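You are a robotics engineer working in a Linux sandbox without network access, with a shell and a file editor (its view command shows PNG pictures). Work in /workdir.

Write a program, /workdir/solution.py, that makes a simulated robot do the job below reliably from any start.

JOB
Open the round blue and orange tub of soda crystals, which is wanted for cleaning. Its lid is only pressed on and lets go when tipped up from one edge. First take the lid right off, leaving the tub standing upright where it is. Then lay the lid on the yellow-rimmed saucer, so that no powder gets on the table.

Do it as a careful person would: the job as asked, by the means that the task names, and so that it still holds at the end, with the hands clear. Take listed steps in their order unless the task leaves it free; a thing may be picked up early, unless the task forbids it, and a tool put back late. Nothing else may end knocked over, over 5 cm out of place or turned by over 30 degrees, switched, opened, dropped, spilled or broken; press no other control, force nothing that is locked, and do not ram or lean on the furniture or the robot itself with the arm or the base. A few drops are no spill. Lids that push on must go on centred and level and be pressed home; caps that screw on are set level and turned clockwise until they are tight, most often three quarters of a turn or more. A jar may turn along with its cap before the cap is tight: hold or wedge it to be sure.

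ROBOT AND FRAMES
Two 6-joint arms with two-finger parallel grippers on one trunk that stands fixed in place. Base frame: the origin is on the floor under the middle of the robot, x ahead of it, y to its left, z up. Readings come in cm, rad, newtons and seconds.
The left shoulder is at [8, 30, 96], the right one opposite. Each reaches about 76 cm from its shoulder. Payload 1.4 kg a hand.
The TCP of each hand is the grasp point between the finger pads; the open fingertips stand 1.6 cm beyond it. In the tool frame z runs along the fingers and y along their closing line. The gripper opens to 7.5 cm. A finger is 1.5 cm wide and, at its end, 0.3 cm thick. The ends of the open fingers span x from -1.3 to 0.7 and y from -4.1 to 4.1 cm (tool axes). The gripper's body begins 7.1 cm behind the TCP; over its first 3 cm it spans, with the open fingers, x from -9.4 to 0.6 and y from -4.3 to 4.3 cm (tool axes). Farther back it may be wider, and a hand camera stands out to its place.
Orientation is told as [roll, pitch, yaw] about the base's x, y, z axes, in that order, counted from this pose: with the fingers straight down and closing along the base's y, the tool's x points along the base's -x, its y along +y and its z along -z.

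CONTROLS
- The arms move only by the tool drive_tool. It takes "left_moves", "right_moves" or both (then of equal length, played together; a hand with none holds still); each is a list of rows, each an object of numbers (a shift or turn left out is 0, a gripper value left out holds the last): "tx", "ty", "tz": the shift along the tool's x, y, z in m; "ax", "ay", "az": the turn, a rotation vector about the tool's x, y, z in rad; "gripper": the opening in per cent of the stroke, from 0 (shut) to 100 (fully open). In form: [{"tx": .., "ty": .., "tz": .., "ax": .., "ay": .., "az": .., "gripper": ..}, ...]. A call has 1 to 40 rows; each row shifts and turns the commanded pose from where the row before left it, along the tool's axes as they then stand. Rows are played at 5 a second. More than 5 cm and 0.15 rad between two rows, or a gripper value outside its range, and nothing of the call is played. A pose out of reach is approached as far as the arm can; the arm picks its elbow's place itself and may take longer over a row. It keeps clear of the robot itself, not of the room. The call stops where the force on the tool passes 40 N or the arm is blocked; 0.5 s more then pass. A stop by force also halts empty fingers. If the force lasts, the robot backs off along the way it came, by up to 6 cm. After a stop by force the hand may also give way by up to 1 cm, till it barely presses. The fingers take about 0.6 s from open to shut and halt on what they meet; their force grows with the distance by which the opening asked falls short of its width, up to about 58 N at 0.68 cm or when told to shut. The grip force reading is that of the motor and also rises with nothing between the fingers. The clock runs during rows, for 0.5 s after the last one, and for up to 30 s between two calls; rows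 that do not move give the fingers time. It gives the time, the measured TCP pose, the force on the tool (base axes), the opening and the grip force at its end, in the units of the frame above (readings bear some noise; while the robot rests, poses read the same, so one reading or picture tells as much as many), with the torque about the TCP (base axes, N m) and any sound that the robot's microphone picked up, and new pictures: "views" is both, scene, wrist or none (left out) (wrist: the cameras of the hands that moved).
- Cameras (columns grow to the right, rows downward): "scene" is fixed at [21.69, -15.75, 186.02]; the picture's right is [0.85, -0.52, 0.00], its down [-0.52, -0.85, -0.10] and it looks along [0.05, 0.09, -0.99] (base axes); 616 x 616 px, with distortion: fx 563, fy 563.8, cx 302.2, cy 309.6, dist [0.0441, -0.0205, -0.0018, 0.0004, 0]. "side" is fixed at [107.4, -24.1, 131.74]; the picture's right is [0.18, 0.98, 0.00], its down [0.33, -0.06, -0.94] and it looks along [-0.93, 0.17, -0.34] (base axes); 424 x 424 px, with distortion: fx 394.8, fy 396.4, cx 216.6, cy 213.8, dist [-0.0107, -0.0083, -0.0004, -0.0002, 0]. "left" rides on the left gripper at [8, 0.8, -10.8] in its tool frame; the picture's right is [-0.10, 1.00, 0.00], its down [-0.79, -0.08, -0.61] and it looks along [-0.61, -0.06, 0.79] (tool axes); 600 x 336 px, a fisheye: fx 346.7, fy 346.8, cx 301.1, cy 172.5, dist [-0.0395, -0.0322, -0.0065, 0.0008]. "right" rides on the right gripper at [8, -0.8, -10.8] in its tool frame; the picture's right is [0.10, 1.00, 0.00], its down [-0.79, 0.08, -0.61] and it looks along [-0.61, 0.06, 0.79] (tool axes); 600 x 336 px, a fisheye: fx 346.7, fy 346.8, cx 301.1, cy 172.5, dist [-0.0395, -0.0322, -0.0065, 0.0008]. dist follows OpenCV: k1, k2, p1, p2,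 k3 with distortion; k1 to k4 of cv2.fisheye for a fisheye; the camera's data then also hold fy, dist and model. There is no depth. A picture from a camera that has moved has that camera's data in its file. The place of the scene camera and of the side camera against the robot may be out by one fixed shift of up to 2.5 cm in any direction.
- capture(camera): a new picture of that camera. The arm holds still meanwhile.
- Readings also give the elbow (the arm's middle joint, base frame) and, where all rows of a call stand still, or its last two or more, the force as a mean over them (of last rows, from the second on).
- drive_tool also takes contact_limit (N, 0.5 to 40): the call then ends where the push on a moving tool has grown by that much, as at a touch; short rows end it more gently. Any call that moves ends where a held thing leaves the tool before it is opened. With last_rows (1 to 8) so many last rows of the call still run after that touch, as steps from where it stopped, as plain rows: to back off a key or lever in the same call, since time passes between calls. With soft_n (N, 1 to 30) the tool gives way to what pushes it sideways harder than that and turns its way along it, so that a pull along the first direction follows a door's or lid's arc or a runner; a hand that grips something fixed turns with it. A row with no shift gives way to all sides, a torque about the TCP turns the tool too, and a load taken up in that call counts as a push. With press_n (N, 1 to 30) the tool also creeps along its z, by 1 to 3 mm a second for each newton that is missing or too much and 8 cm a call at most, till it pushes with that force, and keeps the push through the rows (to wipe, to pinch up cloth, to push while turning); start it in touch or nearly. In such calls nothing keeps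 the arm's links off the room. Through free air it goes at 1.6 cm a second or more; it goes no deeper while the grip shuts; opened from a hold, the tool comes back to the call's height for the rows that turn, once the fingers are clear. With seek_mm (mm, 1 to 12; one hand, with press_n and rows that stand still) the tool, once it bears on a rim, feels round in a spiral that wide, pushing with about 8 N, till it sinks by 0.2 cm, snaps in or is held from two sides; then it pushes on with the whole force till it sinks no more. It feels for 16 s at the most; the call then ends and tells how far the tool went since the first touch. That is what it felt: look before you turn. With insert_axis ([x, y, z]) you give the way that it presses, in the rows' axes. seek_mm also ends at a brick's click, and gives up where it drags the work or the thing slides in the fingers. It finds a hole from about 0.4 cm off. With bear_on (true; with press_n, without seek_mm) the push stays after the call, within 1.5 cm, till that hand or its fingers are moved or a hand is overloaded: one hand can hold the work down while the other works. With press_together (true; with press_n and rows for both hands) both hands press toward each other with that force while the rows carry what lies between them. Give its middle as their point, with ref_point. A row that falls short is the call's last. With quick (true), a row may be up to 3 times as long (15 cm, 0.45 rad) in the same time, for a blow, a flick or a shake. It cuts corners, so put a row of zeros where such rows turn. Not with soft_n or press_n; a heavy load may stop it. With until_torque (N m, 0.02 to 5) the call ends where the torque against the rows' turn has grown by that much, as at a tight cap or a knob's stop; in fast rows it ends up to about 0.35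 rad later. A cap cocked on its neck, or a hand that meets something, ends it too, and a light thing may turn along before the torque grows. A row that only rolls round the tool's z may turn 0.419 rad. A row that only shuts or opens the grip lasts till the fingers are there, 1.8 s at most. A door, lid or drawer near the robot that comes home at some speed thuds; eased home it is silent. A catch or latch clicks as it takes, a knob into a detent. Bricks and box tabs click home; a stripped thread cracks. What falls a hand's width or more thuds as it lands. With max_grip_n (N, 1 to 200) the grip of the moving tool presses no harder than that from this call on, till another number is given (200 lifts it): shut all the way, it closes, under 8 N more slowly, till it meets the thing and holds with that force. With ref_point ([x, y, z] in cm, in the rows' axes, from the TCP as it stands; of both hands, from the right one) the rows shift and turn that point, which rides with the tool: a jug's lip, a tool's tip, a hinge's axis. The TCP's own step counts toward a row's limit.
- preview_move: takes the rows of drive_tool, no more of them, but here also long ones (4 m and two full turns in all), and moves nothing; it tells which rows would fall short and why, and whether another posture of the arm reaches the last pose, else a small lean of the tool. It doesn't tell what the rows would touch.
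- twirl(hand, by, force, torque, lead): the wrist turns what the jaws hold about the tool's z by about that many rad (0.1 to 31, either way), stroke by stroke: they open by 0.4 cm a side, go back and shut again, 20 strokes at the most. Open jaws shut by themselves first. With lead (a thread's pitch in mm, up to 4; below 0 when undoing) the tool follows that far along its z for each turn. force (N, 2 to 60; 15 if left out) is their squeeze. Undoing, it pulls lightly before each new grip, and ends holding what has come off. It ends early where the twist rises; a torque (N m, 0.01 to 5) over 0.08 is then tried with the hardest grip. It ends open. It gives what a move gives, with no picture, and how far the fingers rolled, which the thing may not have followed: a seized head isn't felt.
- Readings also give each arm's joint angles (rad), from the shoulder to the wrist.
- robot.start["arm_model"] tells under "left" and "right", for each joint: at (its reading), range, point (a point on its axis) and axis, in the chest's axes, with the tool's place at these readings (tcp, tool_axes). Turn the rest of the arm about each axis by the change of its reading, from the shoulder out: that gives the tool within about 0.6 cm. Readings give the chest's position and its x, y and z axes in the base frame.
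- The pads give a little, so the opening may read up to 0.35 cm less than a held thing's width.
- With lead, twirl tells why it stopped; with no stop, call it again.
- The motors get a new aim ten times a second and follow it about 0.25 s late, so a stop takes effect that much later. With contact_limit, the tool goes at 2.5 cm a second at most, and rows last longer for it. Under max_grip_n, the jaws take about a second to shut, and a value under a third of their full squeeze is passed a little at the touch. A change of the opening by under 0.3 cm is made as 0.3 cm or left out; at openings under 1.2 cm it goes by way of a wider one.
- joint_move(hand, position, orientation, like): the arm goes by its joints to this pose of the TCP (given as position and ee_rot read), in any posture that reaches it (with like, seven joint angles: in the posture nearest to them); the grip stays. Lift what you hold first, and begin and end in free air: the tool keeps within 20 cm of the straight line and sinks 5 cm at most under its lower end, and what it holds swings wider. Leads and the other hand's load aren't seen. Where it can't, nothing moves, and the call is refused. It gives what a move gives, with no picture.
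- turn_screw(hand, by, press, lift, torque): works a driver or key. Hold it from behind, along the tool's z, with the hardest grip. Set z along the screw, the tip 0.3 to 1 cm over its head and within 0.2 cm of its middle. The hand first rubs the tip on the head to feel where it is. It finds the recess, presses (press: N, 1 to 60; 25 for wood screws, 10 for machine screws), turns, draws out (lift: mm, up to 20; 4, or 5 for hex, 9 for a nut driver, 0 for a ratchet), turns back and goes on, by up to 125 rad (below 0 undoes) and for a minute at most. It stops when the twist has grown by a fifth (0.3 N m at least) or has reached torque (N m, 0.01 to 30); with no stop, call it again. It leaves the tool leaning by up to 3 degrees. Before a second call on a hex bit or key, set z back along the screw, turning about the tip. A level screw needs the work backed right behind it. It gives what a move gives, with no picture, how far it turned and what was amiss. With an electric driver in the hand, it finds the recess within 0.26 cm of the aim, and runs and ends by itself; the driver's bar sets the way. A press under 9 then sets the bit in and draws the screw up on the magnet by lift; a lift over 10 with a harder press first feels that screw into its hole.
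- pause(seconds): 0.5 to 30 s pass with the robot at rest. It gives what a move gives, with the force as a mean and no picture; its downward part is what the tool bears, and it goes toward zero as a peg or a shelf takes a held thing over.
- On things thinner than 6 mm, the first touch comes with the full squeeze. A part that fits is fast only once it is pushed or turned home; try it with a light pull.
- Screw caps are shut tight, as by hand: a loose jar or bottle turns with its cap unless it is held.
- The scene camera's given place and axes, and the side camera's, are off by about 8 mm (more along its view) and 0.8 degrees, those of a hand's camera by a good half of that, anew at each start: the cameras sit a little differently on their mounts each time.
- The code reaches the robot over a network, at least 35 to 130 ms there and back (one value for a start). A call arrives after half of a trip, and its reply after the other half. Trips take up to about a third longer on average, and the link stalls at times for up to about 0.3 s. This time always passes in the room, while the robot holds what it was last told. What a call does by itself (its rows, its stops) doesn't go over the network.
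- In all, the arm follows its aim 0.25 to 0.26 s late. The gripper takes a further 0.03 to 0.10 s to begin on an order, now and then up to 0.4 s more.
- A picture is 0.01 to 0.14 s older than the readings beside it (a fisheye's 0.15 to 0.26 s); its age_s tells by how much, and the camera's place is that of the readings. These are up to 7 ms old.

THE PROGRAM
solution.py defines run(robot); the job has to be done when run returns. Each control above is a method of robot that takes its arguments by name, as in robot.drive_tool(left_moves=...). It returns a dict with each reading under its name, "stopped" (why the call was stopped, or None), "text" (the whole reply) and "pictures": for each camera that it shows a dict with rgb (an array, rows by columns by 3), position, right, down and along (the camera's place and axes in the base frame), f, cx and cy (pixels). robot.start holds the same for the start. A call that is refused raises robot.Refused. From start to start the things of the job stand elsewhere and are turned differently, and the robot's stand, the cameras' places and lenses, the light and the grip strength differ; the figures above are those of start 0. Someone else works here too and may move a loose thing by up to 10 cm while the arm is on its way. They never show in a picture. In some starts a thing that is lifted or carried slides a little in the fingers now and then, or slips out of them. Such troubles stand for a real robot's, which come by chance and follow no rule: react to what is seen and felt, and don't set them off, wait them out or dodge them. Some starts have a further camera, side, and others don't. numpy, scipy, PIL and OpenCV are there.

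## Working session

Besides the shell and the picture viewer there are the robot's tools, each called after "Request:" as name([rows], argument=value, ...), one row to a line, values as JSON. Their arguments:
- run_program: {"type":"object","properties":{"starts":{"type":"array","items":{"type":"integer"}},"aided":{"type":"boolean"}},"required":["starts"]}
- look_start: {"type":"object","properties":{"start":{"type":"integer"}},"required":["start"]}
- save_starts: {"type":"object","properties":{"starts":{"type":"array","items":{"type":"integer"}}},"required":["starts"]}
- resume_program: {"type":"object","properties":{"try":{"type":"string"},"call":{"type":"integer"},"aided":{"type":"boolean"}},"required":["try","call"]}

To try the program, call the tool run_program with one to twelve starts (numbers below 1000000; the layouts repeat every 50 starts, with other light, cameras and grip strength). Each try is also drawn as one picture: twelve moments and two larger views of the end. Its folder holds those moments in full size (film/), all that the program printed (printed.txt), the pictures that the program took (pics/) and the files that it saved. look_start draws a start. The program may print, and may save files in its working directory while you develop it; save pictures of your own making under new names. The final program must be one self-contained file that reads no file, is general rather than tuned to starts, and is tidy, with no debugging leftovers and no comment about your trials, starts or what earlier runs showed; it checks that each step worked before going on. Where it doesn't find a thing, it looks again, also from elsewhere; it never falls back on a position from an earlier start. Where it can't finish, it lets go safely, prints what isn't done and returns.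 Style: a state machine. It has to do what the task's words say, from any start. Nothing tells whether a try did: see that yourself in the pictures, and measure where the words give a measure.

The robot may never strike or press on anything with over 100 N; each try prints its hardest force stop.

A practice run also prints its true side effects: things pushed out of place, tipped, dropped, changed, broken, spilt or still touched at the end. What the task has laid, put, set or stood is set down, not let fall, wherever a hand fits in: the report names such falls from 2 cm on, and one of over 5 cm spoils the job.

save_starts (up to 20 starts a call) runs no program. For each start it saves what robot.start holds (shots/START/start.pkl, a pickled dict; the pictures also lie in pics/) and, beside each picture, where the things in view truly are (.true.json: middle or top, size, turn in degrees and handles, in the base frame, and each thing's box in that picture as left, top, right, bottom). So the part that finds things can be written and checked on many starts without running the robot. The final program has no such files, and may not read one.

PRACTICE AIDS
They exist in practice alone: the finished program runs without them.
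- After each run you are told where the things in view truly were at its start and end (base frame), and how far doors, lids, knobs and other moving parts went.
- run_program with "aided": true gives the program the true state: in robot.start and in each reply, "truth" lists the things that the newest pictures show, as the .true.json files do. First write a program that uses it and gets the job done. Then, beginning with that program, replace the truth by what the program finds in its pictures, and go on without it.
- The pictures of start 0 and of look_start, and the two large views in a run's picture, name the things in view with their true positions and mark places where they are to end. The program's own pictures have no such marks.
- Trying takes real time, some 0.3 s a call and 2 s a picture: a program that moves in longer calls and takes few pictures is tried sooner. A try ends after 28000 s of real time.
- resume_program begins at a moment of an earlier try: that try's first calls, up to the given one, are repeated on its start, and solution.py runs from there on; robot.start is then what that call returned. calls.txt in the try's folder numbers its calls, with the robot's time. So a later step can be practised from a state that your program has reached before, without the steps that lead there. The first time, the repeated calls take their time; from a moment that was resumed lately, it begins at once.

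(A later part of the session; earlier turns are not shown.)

```bash
cd /workdir && cat mk.sh && wc -l src/*.py && cat src/a_head.py src/b_vis.py
```

```text
#!/bin/sh
# mk.sh [extra files]: build solution.py; no extras = the final form
cd /workdir && cat src/a_head.py src/b_vis.py src/c_kin.py src/d_plan.py src/e_job.py "$@" > solution.py && python3 -m py_compile solution.py && wc -l solution.py
  113 src/a_head.py
  333 src/b_vis.py
  254 src/c_kin.py
  232 src/d_plan.py
  349 src/e_job.py
 1281 total
"""Open the tub of soda crystals and lay its lid on the saucer.

The tub is wider than a gripper opens, and a hand on the lid only holds the lid shut. So
both hands clamp the tub's wall between their fingertips, and one of them opens its jaws
under the lid's skirt: the lower finger stays on the wall while the upper one tips the lid
up. One hand then pinches the rim of the loose lid, carries it over and lays it down.

Lengths are in cm, angles in rad, forces in N.
"""
from collections import namedtuple
from contextlib import suppress
from dataclasses import dataclass

import cv2
import numpy as np
from scipy.ndimage import map_coordinates
from scipy.optimize import least_squares
from scipy.spatial.transform import Rotation

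# The things. Heights on the tub count from the top of its lid.
LID_RADIUS, LID_HEIGHT = 5.9, 0.88
RING_INNER, RING_OUTER, RING_DEPTH = 4.3, 4.95, 0.14  # the blue ring printed on the lid
TUB_HEIGHT, TUB_TOP_RADIUS, TUB_FOOT_RADIUS = 11.1, 5.53, 4.99
LABEL_TOP, LABEL_BOTTOM = 1.47, 10.77
SAUCER_RADIUS, SAUCER_HEIGHT = 7.0, 1.9

# The robot.
HANDS = ("left", "right")
JOINTS = [0, 1, 3, 4, 5, 6]
STIFFNESS = np.array([80.0, 80.0, 80.0, 15.0, 15.0, 15.0])  # N m / rad
FRICTION_LAG = np.array([4, 11, 7, 7, 6, 4]) / 1000  # how far a moving joint trails its aim
LAG_LIMIT, FORCE_LIMIT = 10.5, 27.0  # from here on the robot takes an arm for blocked
STROKE = 7.5
TIP = np.array([-0.15, 0.0, 1.55])  # middle of the fingers' ends, tool axes
TIP_HALF_WIDTH = 0.6
# A finger's outline in the hand camera's view, tool axes, y counted from its pad.
FINGER = np.array([[0.6, 2.24, -5.0], [0.6, 1.55, -3.3], [0.6, 0.76, -1.5], [0.6, 0.26, 1.1],
                   [0.47, 0.15, 1.53], [0.47, 0.0, 1.53], [-0.79, 0.0, 1.3], [-2.55, 0.0, -1.0],
                   [-3.78, 0.0, -3.0]])
# Balls (tool axes, radius) that stand for the fingertips, the camera, the motor and the body.
HULL = np.array([[*TIP, 1], [8, 0, -10.8, 2.4], [-4.4, 0, -13, 3], [-4.4, 0, -18, 3]]
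                + [[x, y, z, 0.3] for x in (0.4, -9.2) for y in (-4, 4) for z in (-7.3, -10)])
# The outline of a lid that is pinched by its rim, tool axes.
HELD_LID = np.array([[6.3 * np.sin(t), y, 4.5 + 6.3 * np.cos(t)]
                     for t in np.linspace(0, 2 * np.pi, 24) for y in (-0.9, 0.9)])
FINGERS_DOWN = np.diag([-1.0, 1.0, -1.0])
UP = np.array([0.0, 0.0, 1.0])

NEAR, FAR = 2.5, 8.0  # how far from its guessed place a hand's camera looks for a thing
SURVEY_HEIGHT = 95.0  # about the height at which the fixed cameras look for things
MOST_SETBACKS = 8


class Setback(Exception):
    """A step did not work out."""


# ---------------------------------------------------------------- geometry

def unit(v):
    v = np.asarray(v, float)
    return v / np.linalg.norm(v, axis=-1, keepdims=True)


def turn(vector):
    return cv2.Rodrigues(np.asarray(vector, float))[0]


def turn_vector(matrix):
    return Rotation.from_matrix(matrix).as_rotvec()


def heading(azimuth):
    return np.array([np.cos(azimuth), np.sin(azimuth), 0.0])


def azimuth_of(v):
    return np.arctan2(v[1], v[0])


def level(v):
    return v * [1, 1, 0]


def flat_distance(a, b):
    return float(np.hypot(a[0] - b[0], a[1] - b[1]))


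def spokes(normal, count):
    """Unit vectors all round the given normal."""
    a = unit(np.cross([0.0, 1.0, 0.0], normal))
    t = np.linspace(0, 2 * np.pi, count, endpoint=False)
    return np.outer(np.cos(t), a) + np.outer(np.sin(t), np.cross(normal, a))


def side_grip(azimuth, dip, side):
    """Tool axes with the fingers one above the other, dipping below the horizontal."""
    z = heading(azimuth) * np.cos(dip) - UP * np.sin(dip)
    y = side * unit(UP - z * z[2])
    return np.column_stack([np.cross(y, z), y, z])


def level_grip(azimuth, dip):
    """Tool axes with the fingers side by side, dipping below the horizontal."""
    z, y = heading(azimuth) * np.cos(dip) - UP * np.sin(dip), heading(azimuth + np.pi / 2)
    return np.column_stack([np.cross(y, z), y, z])


def wall_radius(depth):
    """The tub's radius this far under the top of its lid."""
    return np.interp(depth, [0.4, TUB_HEIGHT], [TUB_TOP_RADIUS, TUB_FOOT_RADIUS])


# ---------------------------------------------------------------- seeing

class Picture:
    """A picture with its camera model; `hidden` marks pixels covered by the own fingers."""

    def __init__(self, data):
        self.rgb = np.asarray(data["rgb"], np.float32)
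        self.position = np.array(data["position"], float)
        self.axes = np.array([data["right"], data["down"], data["along"]], float)
        self.focal = np.array([data["f"], data.get("fy", data["f"])])
        self.centre = np.array([data["cx"], data["cy"]])
        self.dist = np.r_[data.get("dist", []), np.zeros(5)]
        self.fisheye = data.get("model") == "fisheye"
        self.hidden = np.zeros(self.rgb.shape[:2], np.uint8)
        self.channels = {}

    def project(self, points):
        x, y, z = np.moveaxis((np.asarray(points) - self.position) @ self.axes.T, -1, 0)
        d = self.dist
        if self.fisheye:
            r = np.hypot(x, y) + 1e-9
            t = np.minimum(np.arctan2(r, z), 1.2)
            k = t * np.polyval([d[3], d[2], d[1], d[0], 1.0], t * t) / r
            u, v = x * k, y * k
        else:
            x, y = (np.clip(a / np.maximum(z, 1e-3), -1.2, 1.2) for a in (x, y))
            r2 = x * x + y * y
            k = np.polyval([d[4], d[1], d[0], 1.0], r2)
            u = x * k + 2 * d[2] * x * y + d[3] * (r2 + 2 * x * x)
            v = y * k + d[2] * (r2 + 2 * y * y) + 2 * d[3] * x * y
        return np.stack([u, v], -1) * self.focal + self.centre

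    def shows(self, pixels):
        height, width = self.hidden.shape
        inside = np.all((pixels > 2) & (pixels < [width - 3, height - 3]), axis=-1)
        return inside & (sample(self.hidden, pixels, 0) == 0)

    def channel(self, weights):
        if weights not in self.channels:
            self.channels[weights] = cv2.GaussianBlur(self.rgb @ np.float32(weights), (0, 0), 0.7)
        return self.channels[weights]

    def hide(self, points):
        hull = cv2.convexHull(np.int32(self.project(points)))
        cv2.fillConvexPoly(self.hidden, hull, 1)
        cv2.polylines(self.hidden, [hull], True, 1, 7)


YELLOW, RED, GREEN, REDDISH = (0, 1, -1), (1, 0, 0), (0, 1, 0), (1.5, -1, -0.5)


def sample(image, pixels, order=1):
    return map_coordinates(image, [pixels[..., 1], pixels[..., 0]], order=order, mode="nearest")


@dataclass
class Disc:
    """A bright disc with a yellowish rim, as it appears on a level plane."""
    centre: np.ndarray
    radius: float
    score: float
    band: float  # how far the rim's colour reaches inward: high on the lid, nil on the saucer
    eye: np.ndarray

    def placed(self, radius):
        """Where its middle is if it really has this radius."""
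        return self.eye + (self.centre - self.eye) * radius / self.radius

    def at_height(self, height):
        """Where its middle is if it really lies at this height."""
        return self.placed(self.radius * (height - self.eye[2]) / (self.centre[2] - self.eye[2]))


def find_discs(picture, height, cell=0.25):
    """The discs in a picture, best first, from a plan view of the plane at this height."""
    xs, ys = np.arange(15, 105, cell), np.arange(-60, 60, cell)
    grid = np.stack(np.meshgrid(xs, ys, [height]), -1)[:, :, 0]
    pixels = picture.project(grid)
    seen = picture.shows(pixels).astype(np.float32)
    green, yellow = (sample(picture.channel(c), pixels) for c in (GREEN, YELLOW))
    darkest = sample(cv2.GaussianBlur(picture.rgb.min(2), (0, 0), 1.5), pixels)
    white = np.percentile(darkest[seen > 0], 99.7) if seen.any() else 255.0
    bright = np.clip((darkest - 0.72 * white) / (0.18 * white + 1), 0, 1) * seen
    gy, gx = np.gradient(green)
    soft = seen / (np.hypot(gx, gy) + 3)
    ridge = np.clip((yellow - cv2.GaussianBlur(yellow, (0, 0), 4)) / 8, -1, 1) * seen
    size = int(8.5 / cell)
    ox, oy = np.meshgrid(*[np.arange(-size, size + 1) * cell] * 2)
    rho = np.hypot(ox, oy) + 1e-6

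    def spread(image, kernel, total):
        return cv2.filter2D(np.float32(image), -1, np.float32(kernel / total.sum()),
                            borderType=cv2.BORDER_CONSTANT)

    radii = np.arange(5.0, 8.0, 0.125)
    middle = spread(bright, rho < 3.8, rho < 3.8)
    scores = []
    for radius in radii:
        ring, rim = (np.exp(-((rho - r) / cell) ** 2) for r in (radius, radius - 0.25))
        edge = -spread(gx * soft, ring * ox / rho, ring) - spread(gy * soft, ring * oy / rho, ring)
        scores.append((edge + 0.6 * spread(ridge, rim, rim)) * (0.3 + 0.7 * middle))
    scores = np.array(scores)
    best, discs = scores.max(0), []
    while best.max() > 0.5 and len(discs) < 4:
        row, col = np.unravel_index(best.argmax(), best.shape)
        centre, radius = grid[row, col], radii[scores[:, row, col].argmax()]
        rings = centre + spokes(UP, 48) * radius * np.array([0.4, 0.6, 0.89, 0.92])[:, None, None]
        tint = np.median(sample(picture.channel(YELLOW), picture.project(rings)), axis=1)
        discs.append(Disc(centre, radius, best.max(), tint[2:].mean() - tint[:2].mean(),
                          picture.position))
        best[np.linalg.norm(grid - centre, axis=-1) < 8] = 0
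    return discs


# Steps of colour round a centre: the colour, a radius with more of it and one with less.
LID_MARKS = ((YELLOW, 5.35, 4.62), (YELLOW, 3.9, 4.62))
SAUCER_MARKS = ((YELLOW, 6.85, 7.5), (YELLOW, 6.85, 6.3), (GREEN, 6.7, 7.5))


def find_marks(picture, marks, guess, normal, span):
    """The place level with a guess where such marks show best, and how well, from 0 to 1."""
    line = np.arange(-span, span + 0.01, 0.2)
    places = guess + np.stack(np.meshgrid(line, line, [0]), -1).reshape(-1, 3)
    steps = []
    for colour, *radii in marks:
        more, less = (picture.project(places[:, None] + r * spokes(normal, 36)) for r in radii)
        step = sample(picture.channel(colour), more) - sample(picture.channel(colour), less)
        steps.append(step / (np.abs(step) + 10) * picture.shows(more) * picture.shows(less))
    scores = np.mean(steps, axis=(0, 2))
    return places[scores.argmax()], scores.max()


@dataclass
class Fit:
    """A round thing: the middle of its top, its axis, and how much of its outline was found."""
    top: np.ndarray
    normal: np.ndarray
    found: int
    share: float


def circle_edge(centre, radius, normal, keep, inward, colour):
    """An outline: points, tangents, the way to the side with more of `colour`, and the colour."""
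    rays = spokes(normal, len(keep))
    inner = inward[0] * -rays + inward[1] * normal
    return centre + radius * rays, np.cross(normal, rays), inner, keep, colour


def upright_edges(eye, top, normal, depths, radii, colour, sign):
    """The two sides of a standing round body as seen from `eye`."""
    away = eye - top - normal * ((eye - top) @ normal)
    cosine = np.clip(radii / np.linalg.norm(away), 0, 0.99)[:, None]
    across = np.cross(normal, unit(away))
    edges = []
    for side in (1, -1):
        rays = cosine * unit(away) + side * np.sqrt(1 - cosine ** 2) * across
        points = top - np.outer(depths, normal) + radii[:, None] * rays
        edges.append((points, np.tile(normal, (len(depths), 1)), -sign * rays,
                      np.ones(len(depths), bool), colour))
    return edges


def lid_outline(eye, top, normal):
    facing, above = spokes(normal, 90) @ (eye - top), (eye - top) @ normal
    near, far = facing > LID_RADIUS + 1, facing < LID_RADIUS - 1
    upper = far & (above > 1.2) | near & (above < 0.2)
    depths, ring = np.linspace(0.2, 0.7, 4), top - RING_DEPTH * normal
    ring_shows = np.full(90, above > max(4, 0.27 * facing.max()))
    return [circle_edge(top - LID_HEIGHT * normal, LID_RADIUS, normal, near, (0, 1), YELLOW),
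            circle_edge(top, LID_RADIUS, normal, upper, (0, -1), YELLOW),
            circle_edge(ring, RING_OUTER, normal, ring_shows, (-1, 0), YELLOW),
            circle_edge(ring, RING_INNER, normal, ring_shows, (1, 0), YELLOW),
            *upright_edges(eye, top, normal, depths, np.full(4, LID_RADIUS), YELLOW, 1)]


def body_outline(eye, top, normal):
    facing, above = spokes(normal, 90) @ (eye - top), (eye - top) @ normal
    near = facing > LID_RADIUS + 1.5
    depths = np.linspace(2.2 + 0.08 * max(above, 0), 9.8, 22)
    return [circle_edge(top - LABEL_TOP * normal, wall_radius(LABEL_TOP), normal,
                        near & (above < 0.45 * facing - 3), (0, 1), RED),
            circle_edge(top - LABEL_BOTTOM * normal, wall_radius(LABEL_BOTTOM), normal, near,
                        (0, -1), RED),
            *upright_edges(eye, top, normal, depths, wall_radius(depths), REDDISH, -1)]


def saucer_outline(eye, top, normal):
    return [circle_edge(top, SAUCER_RADIUS, normal, np.ones(90, bool), (1, 0), GREEN)]


def contrast(picture, outline, top, normal, shifts):
    """How well the picture's colours agree with an outline, for each of its shifts."""
    total = np.zeros(len(shifts))
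    for points, _, inward, keep, colour in outline(picture.position, top, normal):
        if keep.any():
            some = np.flatnonzero(keep)[::keep.sum() // 12 + 1]
            inner, outer = (picture.project(points[some] + side * inward[some] + shifts[:, None])
                            for side in (0.35, -0.35))
            step = sample(picture.channel(colour), inner, 0) - sample(picture.channel(colour), outer, 0)
            agreement = np.tanh(step / 40) * (picture.shows(inner) & picture.shows(outer))
            total += agreement.mean(1) * keep.sum() ** 0.25
    return total


def candidates(picture, outline, top, normal, span):
    """The few places within `span` of a guess where an outline suits the picture best."""
    along = unit(top - picture.position)
    across = np.arange(-span, span + 0.01, 0.4)
    grid = np.stack(np.meshgrid(across, across, across[1::3]), -1).reshape(-1, 3)
    shifts = grid @ np.vstack([spokes(along, 4)[:2], along])
    shifts = shifts[np.abs(shifts[:, 2]) < 4.5]
    scores = contrast(picture, outline, top, normal, shifts)
    for _ in range(4):
        shift = shifts[scores.argmax()]
        scores[np.linalg.norm(shifts - shift, axis=1) < 2] = -np.inf
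        yield top + shift


def fit_outline(picture, outline, top, normal=UP, reach=(14, 8, 4, 3), slack=1.0, lean=0.06):
    """Pull a model's outline on to the picture's edges, searching `reach` pixels per round."""
    tilts = spokes(normal, 4)[:2]
    state = np.r_[top, 0.0, 0.0]

    def edges(x):
        return outline(picture.position, x[:3], unit(normal + x[3:] @ tilts))

    for span in reach:
        steps = np.arange(-span - 1.5, span + 1.51, 0.5)
        normals, hits, usable, visible = [], [], [], 0
        for points, tangents, inward, keep, colour in edges(state):
            pixels = picture.project(points)
            along = unit(picture.project(points + 0.02 * tangents) - pixels + 1e-9)
            out = along[:, ::-1] * [1, -1]
            inner = picture.project(points + 0.02 * inward) - pixels
            out *= np.where((out * inner).sum(1) > 0, -1, 1)[:, None]
            profile = sample(picture.channel(colour), pixels[:, None] + out[:, None] * steps[:, None])
            drop, offsets = profile[:, :-4] - profile[:, 4:], steps[2:-2]
            at = (drop * (1 - 0.4 * np.abs(offsets) / span))[:, 1:-1].argmax(1) + 1
            before, peak, after = (drop[np.arange(len(at)), at + k] for k in (-1, 0, 1))
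            fine = np.clip(0.25 * (before - after) / np.minimum(before - 2 * peak + after, -1e-6),
                           -0.5, 0.5)
            hit = pixels + out * (offsets[at] + fine)[:, None]
            keep = keep & picture.shows(pixels)
            visible += keep.sum()
            normals.append(out)
            hits.append(hit)
            usable.append(keep & picture.shows(hit) & (peak > 10))
        usable = np.concatenate(usable)
        if usable.sum() < 15:
            return Fit(state[:3], normal, 0, 0.0)
        normals, hits = np.vstack(normals)[usable], np.vstack(hits)[usable]

        def misfit(x):
            points = np.vstack([edge[0] for edge in edges(x)])[usable]
            return np.r_[((picture.project(points) - hits) * normals).sum(1),
                         (x[:3] - top) / slack, x[3:] / lean]

        result = least_squares(misfit, state, loss="cauchy", f_scale=max(0.7, span / 4),
                               x_scale=[1, 1, 1, 0.1, 0.1], max_nfev=12)
        state = result.x
    found = int((np.abs(result.fun[:-5]) < 1.5).sum())
    return Fit(state[:3], unit(normal + state[3:] @ tilts), found, found / visible)


def search(picture, outline, top, normal, span):
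    """The best fit of an outline within `span` of a guess, or None."""
    fits = [fit_outline(picture, outline, top, normal)] if span <= NEAR else []
    places = candidates(picture, outline, top, normal, span)
    while len(fits) < 4 and not any(fit.share > 0.8 and fit.found > 30 for fit in fits):
        fits.append(fit_outline(picture, outline, next(places), normal))
    best = max(fits, key=lambda fit: fit.share * (fit.found > 30))
    expected = np.linalg.norm(best.top - top) < 1.2 and best.normal @ normal > np.cos(0.06)
    return best if best.found > 30 and best.share > (0.45 if expected else 0.65) else None


class Seating:
    """How the lid lies on the tub: its shift from its seat, and its axis less the tub's."""

    def __init__(self, shift=(0, 0, 0), slope=(0, 0, 0)):
        self.shift, self.slope = np.array(shift, float), np.array(slope, float)

    def overhang(self, ahead):
        """How far it is shifted toward a hand that comes this way."""
        return -self.shift @ ahead

    def outline(self, eye, top, normal):
        return (lid_outline(eye, top, unit(normal + self.slope))
                + body_outline(eye, top - self.shift, normal))


def seating(picture, top, normal, span):
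    """How a loose lid lies; it is taken to sit square unless the picture speaks against that."""
    lid = search(picture, lid_outline, top, normal, span)
    if lid is None:
        raise Setback("the lid is not on the tub")
    if fit_outline(picture, Seating().outline, lid.top, lid.normal).share < 0.8:
        body = search(picture, body_outline, lid.top, normal, 3.5)
        if body and abs((lid.top - body.top) @ normal) < 1.2:
            return Seating(lid.top - body.top, lid.normal - body.normal)
    return Seating()


def lid_rise(picture, body):
    """How far the skirt on the camera's side stands above its seat on this tub; nan if unseen."""
    rays = spokes(body.normal, 120)
    rays = rays[rays @ (picture.position - body.top) > LID_RADIUS + 3]
    rises = np.arange(-0.4, 3.0, 0.04)
    skirt = body.top + LID_RADIUS * rays[:, None] + np.outer(rises - LID_HEIGHT, body.normal)
    pixels = picture.project(skirt)
    yellow = sample(picture.channel(YELLOW), pixels)
    yellow *= np.minimum.accumulate(picture.shows(pixels), axis=1)
    peak = yellow.max(1)
    strong = peak > max(25, 0.5 * peak.max())
    lowest = (yellow > 0.55 * peak[:, None]).argmax(1)
    return np.median(rises[lowest[strong]]) if strong.sum() > 4 else np.nan


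def finger_match(picture, position, axes, width, shifts):
    """How well the fingers' outline lies on edges if the camera is shifted so (tool axes)."""
    steps = np.diff(FINGER, axis=0)
    counts = np.ceil(np.linalg.norm(steps, axis=1) * 1.5 + 1).astype(int)
    points = np.vstack([a + np.outer((np.arange(n) + 0.5) / n, step)
                        for a, step, n in zip(FINGER, steps, counts)]) + [0, width / 2, 0]
    points, tangents = (np.vstack([v, v * [1, -1, 1]]) @ axes.T
                        for v in (points, np.repeat(unit(steps), counts, axis=0)))
    points = points + position
    along = unit(picture.project(points + 0.02 * tangents) - picture.project(points))
    pixels = picture.project(points - (shifts @ axes.T)[:, None])
    edge = 0.0
    for colour in (RED, GREEN):
        gy, gx = np.gradient(cv2.GaussianBlur(np.sqrt(picture.channel(colour)), (0, 0), 0.8))
        edge += np.abs(sample(gx, pixels) * along[:, 1] - sample(gy, pixels) * along[:, 0])
    return (edge / (edge + 0.6)).mean(1)
```

```bash
cd /workdir && cat src/c_kin.py src/d_plan.py
```

```text
# ---------------------------------------------------------------- the arms

class Kinematics:
    """A swivel, three parallel pitch joints, and a wrist whose yaw and roll axes meet."""

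    STRAIGHT = np.array([0, 0, np.pi / 2, 0, np.pi / 2, 0])

    def __init__(self, start, hand):
        model, chest = start["arm_model"][hand], np.array(start["chest axes"])
        self.at = np.array(model["at"])[JOINTS]
        self.low, self.high = np.array(model["range"])[JOINTS].T
        self.axis = unit(np.array(model["axis"])[JOINTS] @ chest)
        self.point = start["chest position"] + np.array(model["point"])[JOINTS] @ chest
        self.tcp = start["chest position"] + np.array(model["tcp"]) @ chest
        self.tool = Rotation.from_matrix((np.array(model["tool_axes"]) @ chest).T).as_matrix()

        position, self.straight, points, axes = self.chain(self.STRAIGHT)
        wrist = points[4] + axes[4] * (axes[4] @ (points[5] - points[4]))
        self.wrist = self.straight.T @ (wrist - position)
        self.signs = np.sign([axes[0, 2], axes[1, 1], axes[2, 1], axes[3, 1], axes[4, 2], axes[5, 0]])
        self.links = np.diff(np.vstack([points[:4], wrist]), axis=0) @ [1j, 0, 1]
        self.stretched = np.pi / 2 - np.angle(self.links[2] / self.links[1])

    def chain(self, q):
        """The tool's position and axes, and a point and the axis of each joint."""
        rotation, shift, points, axes = np.eye(3), np.zeros(3), [], []
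        for point, axis, angle in zip(self.point, self.axis, q - self.at):
            points.append(rotation @ point + shift)
            axes.append(rotation @ axis)
            rotation = rotation @ turn(axis * angle)
            shift = points[-1] - rotation @ point
        return rotation @ self.tcp + shift, rotation @ self.tool, np.array(points), np.array(axes)

    def pose(self, q):
        return self.chain(q)[:2]

    def solve(self, position, axes):
        """The joint angles for a pose, whatever their limits; too far bends the elbow backward."""
        reach = position + axes @ self.wrist - self.point[0]
        swivel = azimuth_of(reach)
        pitch, yaw, roll = Rotation.from_matrix(
            turn(-swivel * UP) @ axes @ self.straight.T).as_euler("YZX")
        foot, upper, fore, hand = self.links
        goal = reach[2] + 1j * np.hypot(*reach[:2]) - foot - hand * np.exp(1j * pitch)
        cosine = (abs(goal) ** 2 - abs(upper) ** 2 - abs(fore) ** 2) / (2 * abs(upper * fore))
        bend = np.arccos(max(cosine, -1)) if cosine < 1 else -np.arccosh(cosine)
        elbow = bend - np.angle(fore / upper)
        shoulder = np.angle(goal / (upper + fore * np.exp(1j * elbow)))
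        angles = [swivel, shoulder, elbow, pitch - shoulder - elbow, yaw, roll]
        return self.STRAIGHT + self.signs * angles

    def margin(self, q):
        """How far the joints are from their limits, a stretched elbow and a locked wrist."""
        bend = q[2] - self.stretched
        return min(*(q - self.low), *(self.high - q), bend * abs(bend) - 0.03, np.sin(q[4]) - 0.2)

    def reaches(self, q, room):
        return np.all(q > self.low + room) and np.all(q < self.high - room) and q[2] > self.stretched

    def give(self, q, force, point=TIP):
        """By how much the soft joints must be aimed beyond q to push so at a point of the tool."""
        position, tool, points, axes = self.chain(q)
        return np.cross(axes, position + tool @ point - points) @ force / 100 / STIFFNESS

    def strain(self, q, aim):
        """How hard the arm is held off its aim; at 1 the robot would take it for blocked."""
        position, _, points, axes = self.chain(q)
        levers, lag = np.cross(axes, position - points), self.pose(aim)[0] - position
        force = 100 * np.linalg.solve(levers.T @ (levers / STIFFNESS[:, None]), lag)
        return max(np.linalg.norm(lag) / LAG_LIMIT, np.sqrt(np.linalg.norm(force) / FORCE_LIMIT))

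    def balls(self, q):
        """Centres and radii of balls that stand for the hand and the forearm."""
        position, tool, points, _ = self.chain(q)
        forearm = np.linspace(points[3], points[2], 4)
        return np.vstack([position + HULL[:, :3] @ tool.T, forearm]), np.r_[HULL[:, 3], [3.3] * 4]

    def lowest(self, q):
        centres, radii = self.balls(q)
        return (centres[:, 2] - radii).min()


class Arm:
    """One arm: its readings, its aim, and what its camera has told about its errors."""

    def __init__(self, robot, hand):
        self.robot, self.hand = robot, hand
        self.kin = Kinematics(robot.start, hand)
        self.read(robot.start)
        self.aim = self.q
        self.home = np.array([self.q[0], -0.12, 1.52, 1.35, np.pi / 2, 0.0])  # raised and drawn back
        self.holds_lid = False
        self.offset = np.zeros(3)  # a thing's place in the readings, against that in the layout
        self.lean = np.eye(3)  # turns true directions into those of the readings
        self.mount = np.zeros(3)  # the camera's true place against its given one, tool axes
        self.finger_views = []
        self.calibrate(Picture(robot.start["pictures"][hand]))

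    def read(self, reply):
        self.position = np.array(reply[f"{self.hand}_position"])
        self.axes = Rotation.from_euler("xyz", reply[f"{self.hand}_ee_rot"]).as_matrix() @ FINGERS_DOWN
        self.tip = self.position + self.axes @ TIP
        self.q = np.array(reply[f"{self.hand}_joint angles"])[JOINTS]
        self.width = reply[f"{self.hand}_width"]

    def calibrate(self, picture):
        """Place the camera on its mount by where it sees the open fingers."""
        self.finger_views.append((picture, self.position, self.axes, self.width))
        self.mount = np.zeros(3)
        for step, count in ((0.08, 19), (0.025, 4)):
            line = np.arange(-count, count + 1) * step
            grid = np.stack(np.meshgrid(line, line, line[1::2]), -1).reshape(-1, 3)
            shifts = self.mount + grid @ picture.axes @ self.axes
            self.mount = shifts[sum(finger_match(*v, shifts) for v in self.finger_views).argmax()]

    def picture(self):
        data = self.robot.capture(camera=self.hand)["pictures"][self.hand]
        if self.width > STROKE - 0.5 and len(self.finger_views) < 2:
            self.calibrate(Picture(data))
        picture = Picture(data)
        picture.position += self.axes @ self.mount
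        finger = np.vstack([FINGER, [[0.8, 2.4, -7], [-9, 0, -7]]]) + [0, self.width / 2, 0]
        body = np.array([[x, y, z] for x in (1.5, -9) for y in (-6, 6) for z in (-6.6, -9)])
        parts = [finger, finger * [1, -1, 1], body] + [HELD_LID] * self.holds_lid
        for part in parts:
            picture.hide(self.position + part @ self.axes.T)
        return picture

    def feels_lid(self):
        return 0.5 < self.width < 1.4

    def locate(self, picture, outline, guess, span):
        """Where a level thing is in the arm's readings, or None; also learns how these lean."""
        fit = search(picture, outline, self.apparent(guess), self.lean @ UP, span)
        if fit is None:
            return None
        self.lean = turn(np.cross(UP, fit.normal))
        return self.actual(fit.top)

    def apparent(self, point):
        return self.tip + self.lean @ (point - self.tip)

    def actual(self, point):
        return self.tip + self.lean.T @ (point - self.tip)

    def solve(self, tip, axes):
        """The joint readings at which the fingertips are at `tip` and the tool truly has `axes`."""
        return self.kin.solve(tip - self.lean @ axes @ TIP, self.lean @ axes)

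    def angles(self, tip, axes):
        q = self.solve(tip, axes)
        if not self.kin.reaches(q, -0.05):
            raise Setback(f"the {self.hand} arm does not reach")
        return q

    def straight(self, tip, axes):
        """Aims that take the fingertips along a line, leading each joint by its friction."""
        here = self.lean.T @ self.axes
        swing = turn_vector(axes @ here.T)
        parts = np.linspace(0, 1, int(np.linalg.norm(tip - self.tip) / 2) + 2)
        line = np.array([self.angles(self.tip + f * (tip - self.tip), turn(f * swing) @ here)
                         for f in parts])
        steps, lead = np.diff(line, axis=0), self.aim - self.q
        ways = np.clip(steps / 0.002, -1, 1)
        leads = ways * np.clip(np.sign(steps) * lead, FRICTION_LAG, 2 * FRICTION_LAG)
        return list(line[1:] + self.q - line[0] + leads)

    def shifted(self, shift):
        """The aim for moving the hand a little while it keeps pushing as it does."""
        axes = self.lean.T @ self.axes
        return self.aim + self.angles(self.tip + shift, axes) - self.angles(self.tip, axes)

    def overhead(self, goal, floor):
        """Aims that lead to `goal` with the whole hand above `floor` on the way."""
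        path, start = [self.aim], self.kin.pose(self.aim)
        for rise in np.arange(1.5, floor - self.kin.lowest(self.aim) + 1.5, 1.5):
            q = self.kin.solve(start[0] + rise * UP, start[1])
            if not self.kin.reaches(q, 0.03):
                break
            path.append(q)
        for q in np.linspace(path[-1], goal, 14)[:-1]:
            while self.kin.lowest(q) < floor and q[1] > self.kin.low[1] + 0.1:
                q[1] -= 0.01
            path.append(q)
        return path + [goal]

    def course(self, path, pace):
        """A path cut fine, and how many rows it takes to get to each of its points."""
        path = np.clip([self.aim, *path], self.kin.low + 0.01, self.kin.high - 0.01)
        fine = np.vstack([self.aim, *(np.linspace(a, b, 4)[1:] for a, b in zip(path, path[1:]))])
        poses = [self.kin.pose(q) for q in fine]
        steps = [max(np.linalg.norm(b[0] - a[0]) / pace,
                     np.linalg.norm(turn_vector(b[1] @ a[1].T)) / 0.11, 1e-6)
                 for a, b in zip(poses, poses[1:])]
        return fine, np.r_[0, np.cumsum(steps)]

    def rows(self, aims, width):
        poses, rows = [self.kin.pose(q) for q in (self.aim, *aims)], []
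        for (a, axes), (b, then) in zip(poses, poses[1:]):
            step = np.r_[axes.T @ (b - a) / 100, turn_vector(axes.T @ then)]
            rows.append(dict(zip(("tx", "ty", "tz", "ax", "ay", "az"), step.tolist())))
            if width is not None:
                rows[-1]["gripper"] = float(np.clip(100 * width / STROKE, 0, 100))
        return rows


class Arms:
    """Both arms, driven alone or together along paths of joint angles."""

    def __init__(self, robot):
        self.robot = robot
        self.both = [Arm(robot, hand) for hand in HANDS]

    def drive(self, paths, widths=None, pace=3.5, rest=1, **options):
        courses = {arm: arm.course(path, pace) for arm, path in paths.items()}
        count = max(int(np.ceil(rows[-1])) for _, rows in courses.values())
        parts = np.r_[np.linspace(0, 1, max(count, 1) + 1)[1:], [1] * rest]
        for chunk in np.array_split(parts, (len(parts) + 39) // 40):
            moves = {}
            for arm, (fine, rows) in courses.items():
                aims = np.column_stack([np.interp(chunk * rows[-1], rows, joint) for joint in fine.T])
                moves[f"{arm.hand}_moves"] = arm.rows(aims, (widths or {}).get(arm))
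                arm.aim = aims[-1]
            reply = self.robot.drive_tool(**moves, **options)
            for arm in self.both:
                arm.read(reply)
                if reply["stopped"]:
                    arm.aim = arm.q
            if reply["stopped"]:
                raise Setback(reply["stopped"])

    def reset(self, arm):
        """Set the robot's commanded pose to the arm's aim; a stop leaves the two apart."""
        position, axes = arm.kin.pose(arm.aim)
        orientation = Rotation.from_matrix(axes @ FINGERS_DOWN).as_euler("xyz")
        try:
            arm.read(self.robot.joint_move(hand=arm.hand, position=position.tolist(),
                                           orientation=orientation.tolist(),
                                           like=np.insert(arm.aim, 2, 0).tolist()))
        except self.robot.Refused as refusal:
            print(f"The {arm.hand} arm's aim stays uncertain: {refusal}")

    def settle(self, poses, tolerance=0.25, **options):
        """Bring the fingertips to their poses, making up for sag and friction."""
        for _ in range(4):
            paths = {arm: arm.straight(tip, axes) for arm, (tip, axes) in poses.items()
                     if np.linalg.norm((arm.tip - tip) * [0.6, 0.6, 1]) > tolerance}
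            if paths:
                self.drive(paths, **options)

    def grip(self, arm, width, **options):
        self.drive({arm: []}, {arm: width}, **options)


# ---------------------------------------------------------------- planning

Attempt = namedtuple("Attempt", "squeeze strain lift stroke")
ATTEMPTS = (Attempt(15.0, 0.85, 3.0, 2.0), Attempt(21.0, 0.95, 4.0, 2.3), Attempt(26.0, 1.0, 5.0, 2.6))
PRY_DEPTH, PRY_WIDTH, PRY_LEAN = 2.7, 1.3, np.radians(6.5)
BRACE_DEPTH, BRACE_DOWNWARD = 3.4, 0.3
PINCH_DEPTH, PINCH_WIDTH, OVERHANG, GRIP = 0.4, 3.0, 2.8, 30
DRAW_RISE = 3.6  # enough for the far edge of a lid that sags in the pinch to clear the tub's rim
CARRY_RISE = 7.0
LAY_SHORT = 2.0  # how far before the saucer's middle the fingertips set the lid down
LAY_DIP, LEAVE_DIP = np.radians([14, 38])
LEAVE_WIDTH = 3.5
LEAVE_PATH = ((1.8, -0.1), (2.4, 4.2))  # how far up and back the opened hand goes from the lid
STANDOFF = 2.6
CLUTTER_HEIGHT = 5.0  # small things may stand about unseen


@dataclass
class Layout:
    """The top of the tub's lid and the middle of the saucer's rim."""
    tub: np.ndarray
    saucer: np.ndarray
    seating: Seating

    def crowding(self, centres, radii):
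        """How near these balls come to the table, the things and the trunk; inf if they touch."""
        heights = centres[:, 2] - (self.tub[2] - TUB_HEIGHT)
        rooms = [heights, np.maximum(centres[:, 0] - 15, centres[:, 2] - 103)]
        for middle, radius, height in ((self.tub, LID_RADIUS, TUB_HEIGHT),
                                       (self.saucer, SAUCER_RADIUS + 2, SAUCER_HEIGHT)):
            outside = np.linalg.norm(level(centres - middle), axis=1) - radius
            rooms.append(np.maximum(outside, heights - height))
        room = (np.array(rooms) - radii).min()
        beyond = level(centres - self.tub) @ (self.saucer - self.tub) < 0
        stoop = (CLUTTER_HEIGHT - heights + radii)[beyond].max(initial=0)
        return np.inf if room < 0.5 else 0.4 * max(3.0 - room, 0) ** 2 + stoop


def read_layout(picture, earlier):
    """The layout that a fixed camera shows, or None."""
    discs = find_discs(picture, SURVEY_HEIGHT)[:2]
    if len(discs) < 2:
        return None
    lid, saucer = sorted(discs, key=lambda disc: -disc.band)
    tub = lid.placed(LID_RADIUS)
    if earlier:
        if abs(tub[2] - earlier.tub[2]) > TUB_HEIGHT / 2:
            return None
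        tub = lid.at_height(earlier.tub[2])
    return Layout(tub, saucer.at_height(tub[2] - TUB_HEIGHT + SAUCER_HEIGHT), Seating())


@dataclass
class Approach:
    """How a hand meets the tub's wall."""
    arm: Arm
    ahead: np.ndarray  # the way it comes
    push: np.ndarray  # its force for each newton of squeeze
    axes: np.ndarray
    depth: float  # under the top of the lid
    width: float

    @property
    def distance(self):
        """How far before the tub's axis the fingertips touch."""
        aside = self.width / 2 * np.cross(UP, self.ahead) @ self.axes[:, 1]
        return np.sqrt(wall_radius(self.depth) ** 2 - aside ** 2)

    def pose(self, top, gap=0.0):
        corner = self.axes[:, 0] * TIP_HALF_WIDTH * np.clip(8 * self.ahead @ self.axes[:, 0], -1, 1)
        return top - (self.distance + gap) * self.ahead - self.depth * UP - corner, self.axes

    def slack(self, top):
        """How far the fingertips are below their height."""
        return self.pose(top)[0][2] - self.arm.tip[2]

    def is_at(self, top):
        """Whether the fingertips are at the tub rather than on their way to it."""
        return abs(self.slack(top)) < 4 and flat_distance(self.arm.tip, self.pose(top)[0]) < 5

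    def lookout(self, top, scale):
        """A pose above the things from which the hand's camera has the tub in view."""
        x, y, z = self.axes.T
        if abs(y[2]) > 0.5:
            place, axes = 9.5 * UP - 10.5 * unit(level(z)) + 2 * unit(level(x)), self.axes
        else:
            place, axes = 7.5 * UP - 11.7 * self.ahead, turn(0.2 * y) @ self.axes
        easier = np.sign(np.cross(z, top - self.arm.kin.point[0])[2]) * UP
        for swing in np.arange(0, 0.5, 0.08):
            pose = top + scale * turn(swing * easier) @ place, turn(swing * easier) @ axes
            if self.arm.kin.margin(self.arm.solve(*pose)) > 0.15:
                break
        return pose

    def give(self, q):
        """The joints' give for each newton of squeeze, whose level part aims at the tub's axis."""
        kin, axis = self.arm.kin, TIP + self.distance * self.ahead @ self.axes
        return kin.give(q, level(self.push), axis) + kin.give(q, self.push[2] * UP)

    def hardship(self, layout):
        top = layout.tub
        return hardship(self.arm, layout, [self.pose(top), self.pose(top, STANDOFF + 0.5)], self.give)


def hardship(arm, layout, poses, give=None):
    """How badly the poses suit an arm, the first being that of its work."""
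    kin, cost = arm.kin, 0.0
    for index, (tip, axes) in enumerate(poses):
        q = arm.solve(tip + arm.offset, axes)
        margin = kin.margin(q)
        if margin < -0.5:
            return np.inf
        if index == 0:
            centres, radii = kin.balls(q)
            centres = tip + (centres[1:] - centres[0]) @ arm.lean
            cost += layout.crowding(centres, radii[1:])
        if index == 0 and give:
            squeeze = 18.0
            loaded = q + squeeze * give(q)
            margin = min(margin, kin.margin(loaded) + 0.1)
            cost += 0.03 * max(22 - squeeze / max(kin.strain(q, loaded), 0.1), 0) ** 2
        cost += 20 * max(0.3 - margin, 0) ** 2 + 60 * max(0.03 - margin, 0)
    return cost


def awkwardness(slant):
    return slant ** 2 + 8 * max(abs(slant) - 0.53, 0)


def pry_ways(arm, azimuth):
    """Approaches, with their drawbacks, in which only the pad of the lower finger meets the wall."""
    inward = heading(azimuth)
    for slant in np.radians([0, 10, -10, 20, -20, 30, -30, 36, -36]):
        for sway in np.radians([0, 8, 16] if slant else [0]):
            y = unit(UP - inward * np.tan(PRY_LEAN) + np.cross(UP, inward) * np.tan(sway) * np.sign(slant))
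            z = heading(azimuth + slant)
            z = unit(z - UP * (z @ y) / y[2])
            for side in (1, -1):
                axes = np.column_stack([np.cross(side * y, z), side * y, z])
                yield awkwardness(slant) + 2 * sway, Approach(arm, inward, inward, axes, PRY_DEPTH, PRY_WIDTH)


def brace_ways(arm, azimuth):
    """Approaches, with their drawbacks, in which the wall lies between the wide open fingertips."""
    push = heading(azimuth) - BRACE_DOWNWARD * UP
    for slant in np.radians([0, 10, -10, 20, -20, 30, -30, 38, -38]):
        for dip in np.radians([36, 28]):
            axes = level_grip(azimuth + slant, dip)
            yield awkwardness(slant), Approach(arm, heading(azimuth + slant), push, axes, BRACE_DEPTH, STROKE)


def pinch_ways(arm, side, lid):
    """Approaches, with their drawbacks, to where the lid stands out from the wall."""
    for azimuth in np.radians(np.arange(-150, 151, 7.5)):
        ahead, axes = heading(azimuth), side_grip(azimuth, 0.04, side)
        depth = PINCH_DEPTH - LID_RADIUS * lid.slope @ ahead
        drawback = np.hypot(*lid.shift[:2]) - lid.overhang(ahead) + 30 * max(-lid.overhang(ahead), 0)
        yield drawback, Approach(arm, ahead, np.zeros(3), axes, depth, PINCH_WIDTH)


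def dislike(way, failed):
    """The drawback of an approach for being like those that have failed."""
    return sum(1.5 for f in failed if (f.arm, f.width) == (way.arm, way.width) and f.ahead @ way.ahead > 0.97)


def best_way(ways, layout, failed, bound=np.inf):
    best = np.inf, None
    for cost, way in ways:
        cost += dislike(way, failed)
        if cost < min(best[0], bound):
            cost += way.hardship(layout)
            if cost < best[0]:
                best = cost, way
    return best


def plan_clamp(arms, layout, failed):
    """The prying and the bracing hand's approaches, from opposite sides of the tub."""
    best = np.inf, None
    for azimuth in np.radians(np.arange(-155, -24, 7.5)):
        sides = list(zip(arms, (azimuth, azimuth + np.pi)))
        for prying, bracing in (sides, sides[::-1]):
            cost, brace = best_way(brace_ways(*bracing), layout, failed, best[0])
            if cost < best[0]:
                extra, pry = best_way(pry_ways(*prying), layout, failed, best[0] - cost)
                if cost + extra < best[0]:
                    best = cost + extra, (pry, brace)
    if best[1] is None:
        raise Setback("the hands cannot get at the tub from two sides")
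    return best[1]


@dataclass
class Laying:
    """How a hand that holds the lid by its rim comes at the saucer."""
    azimuth: float
    side: float

    def pose(self, saucer, rise, dip=0.0, back=0.0):
        """The pose with the lid over the saucer's middle and the fingertips `rise` over its rim."""
        tip = saucer - (LAY_SHORT + back) * heading(self.azimuth) + rise * UP
        return tip, side_grip(self.azimuth, dip, self.side)


def plan_lay(arm, layout, side):
    best, saucer = (np.inf, None), layout.saucer
    for azimuth in np.radians(np.arange(-120, 121, 10)):
        lay = Laying(azimuth, side)
        coming = [lay.pose(saucer, 3.0, LAY_DIP), lay.pose(saucer, 6.0), lay.pose(saucer, 16.0)]
        leaving = [lay.pose(saucer, rise, LEAVE_DIP, back) for rise, back in LEAVE_PATH[::-1]]
        cost = hardship(arm, layout, coming) + hardship(arm, layout, leaving)
        facing = heading(azimuth) @ unit(saucer - layout.tub)
        cost += max(facing, 0) * max(34 - flat_distance(saucer, layout.tub), 0) / 8
        if cost < best[0]:
            best = cost, lay
    return best


def plan_pinch(arms, layout, failed):
    """The approach of the hand that is to take the lid by its rim and carry it."""
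    best = np.inf, None
    for arm in arms:
        for side in (1, -1):
            laying, _ = plan_lay(arm, layout, side)
            cost, pinch = best_way(pinch_ways(arm, side, layout.seating), layout, failed, best[0] - laying if laying < np.inf else 0)
            if laying + cost < best[0]:
                best = laying + cost, (pinch,)
    if best[1] is None:
        raise Setback("no hand can take the lid to the saucer")
    return best[1]
```

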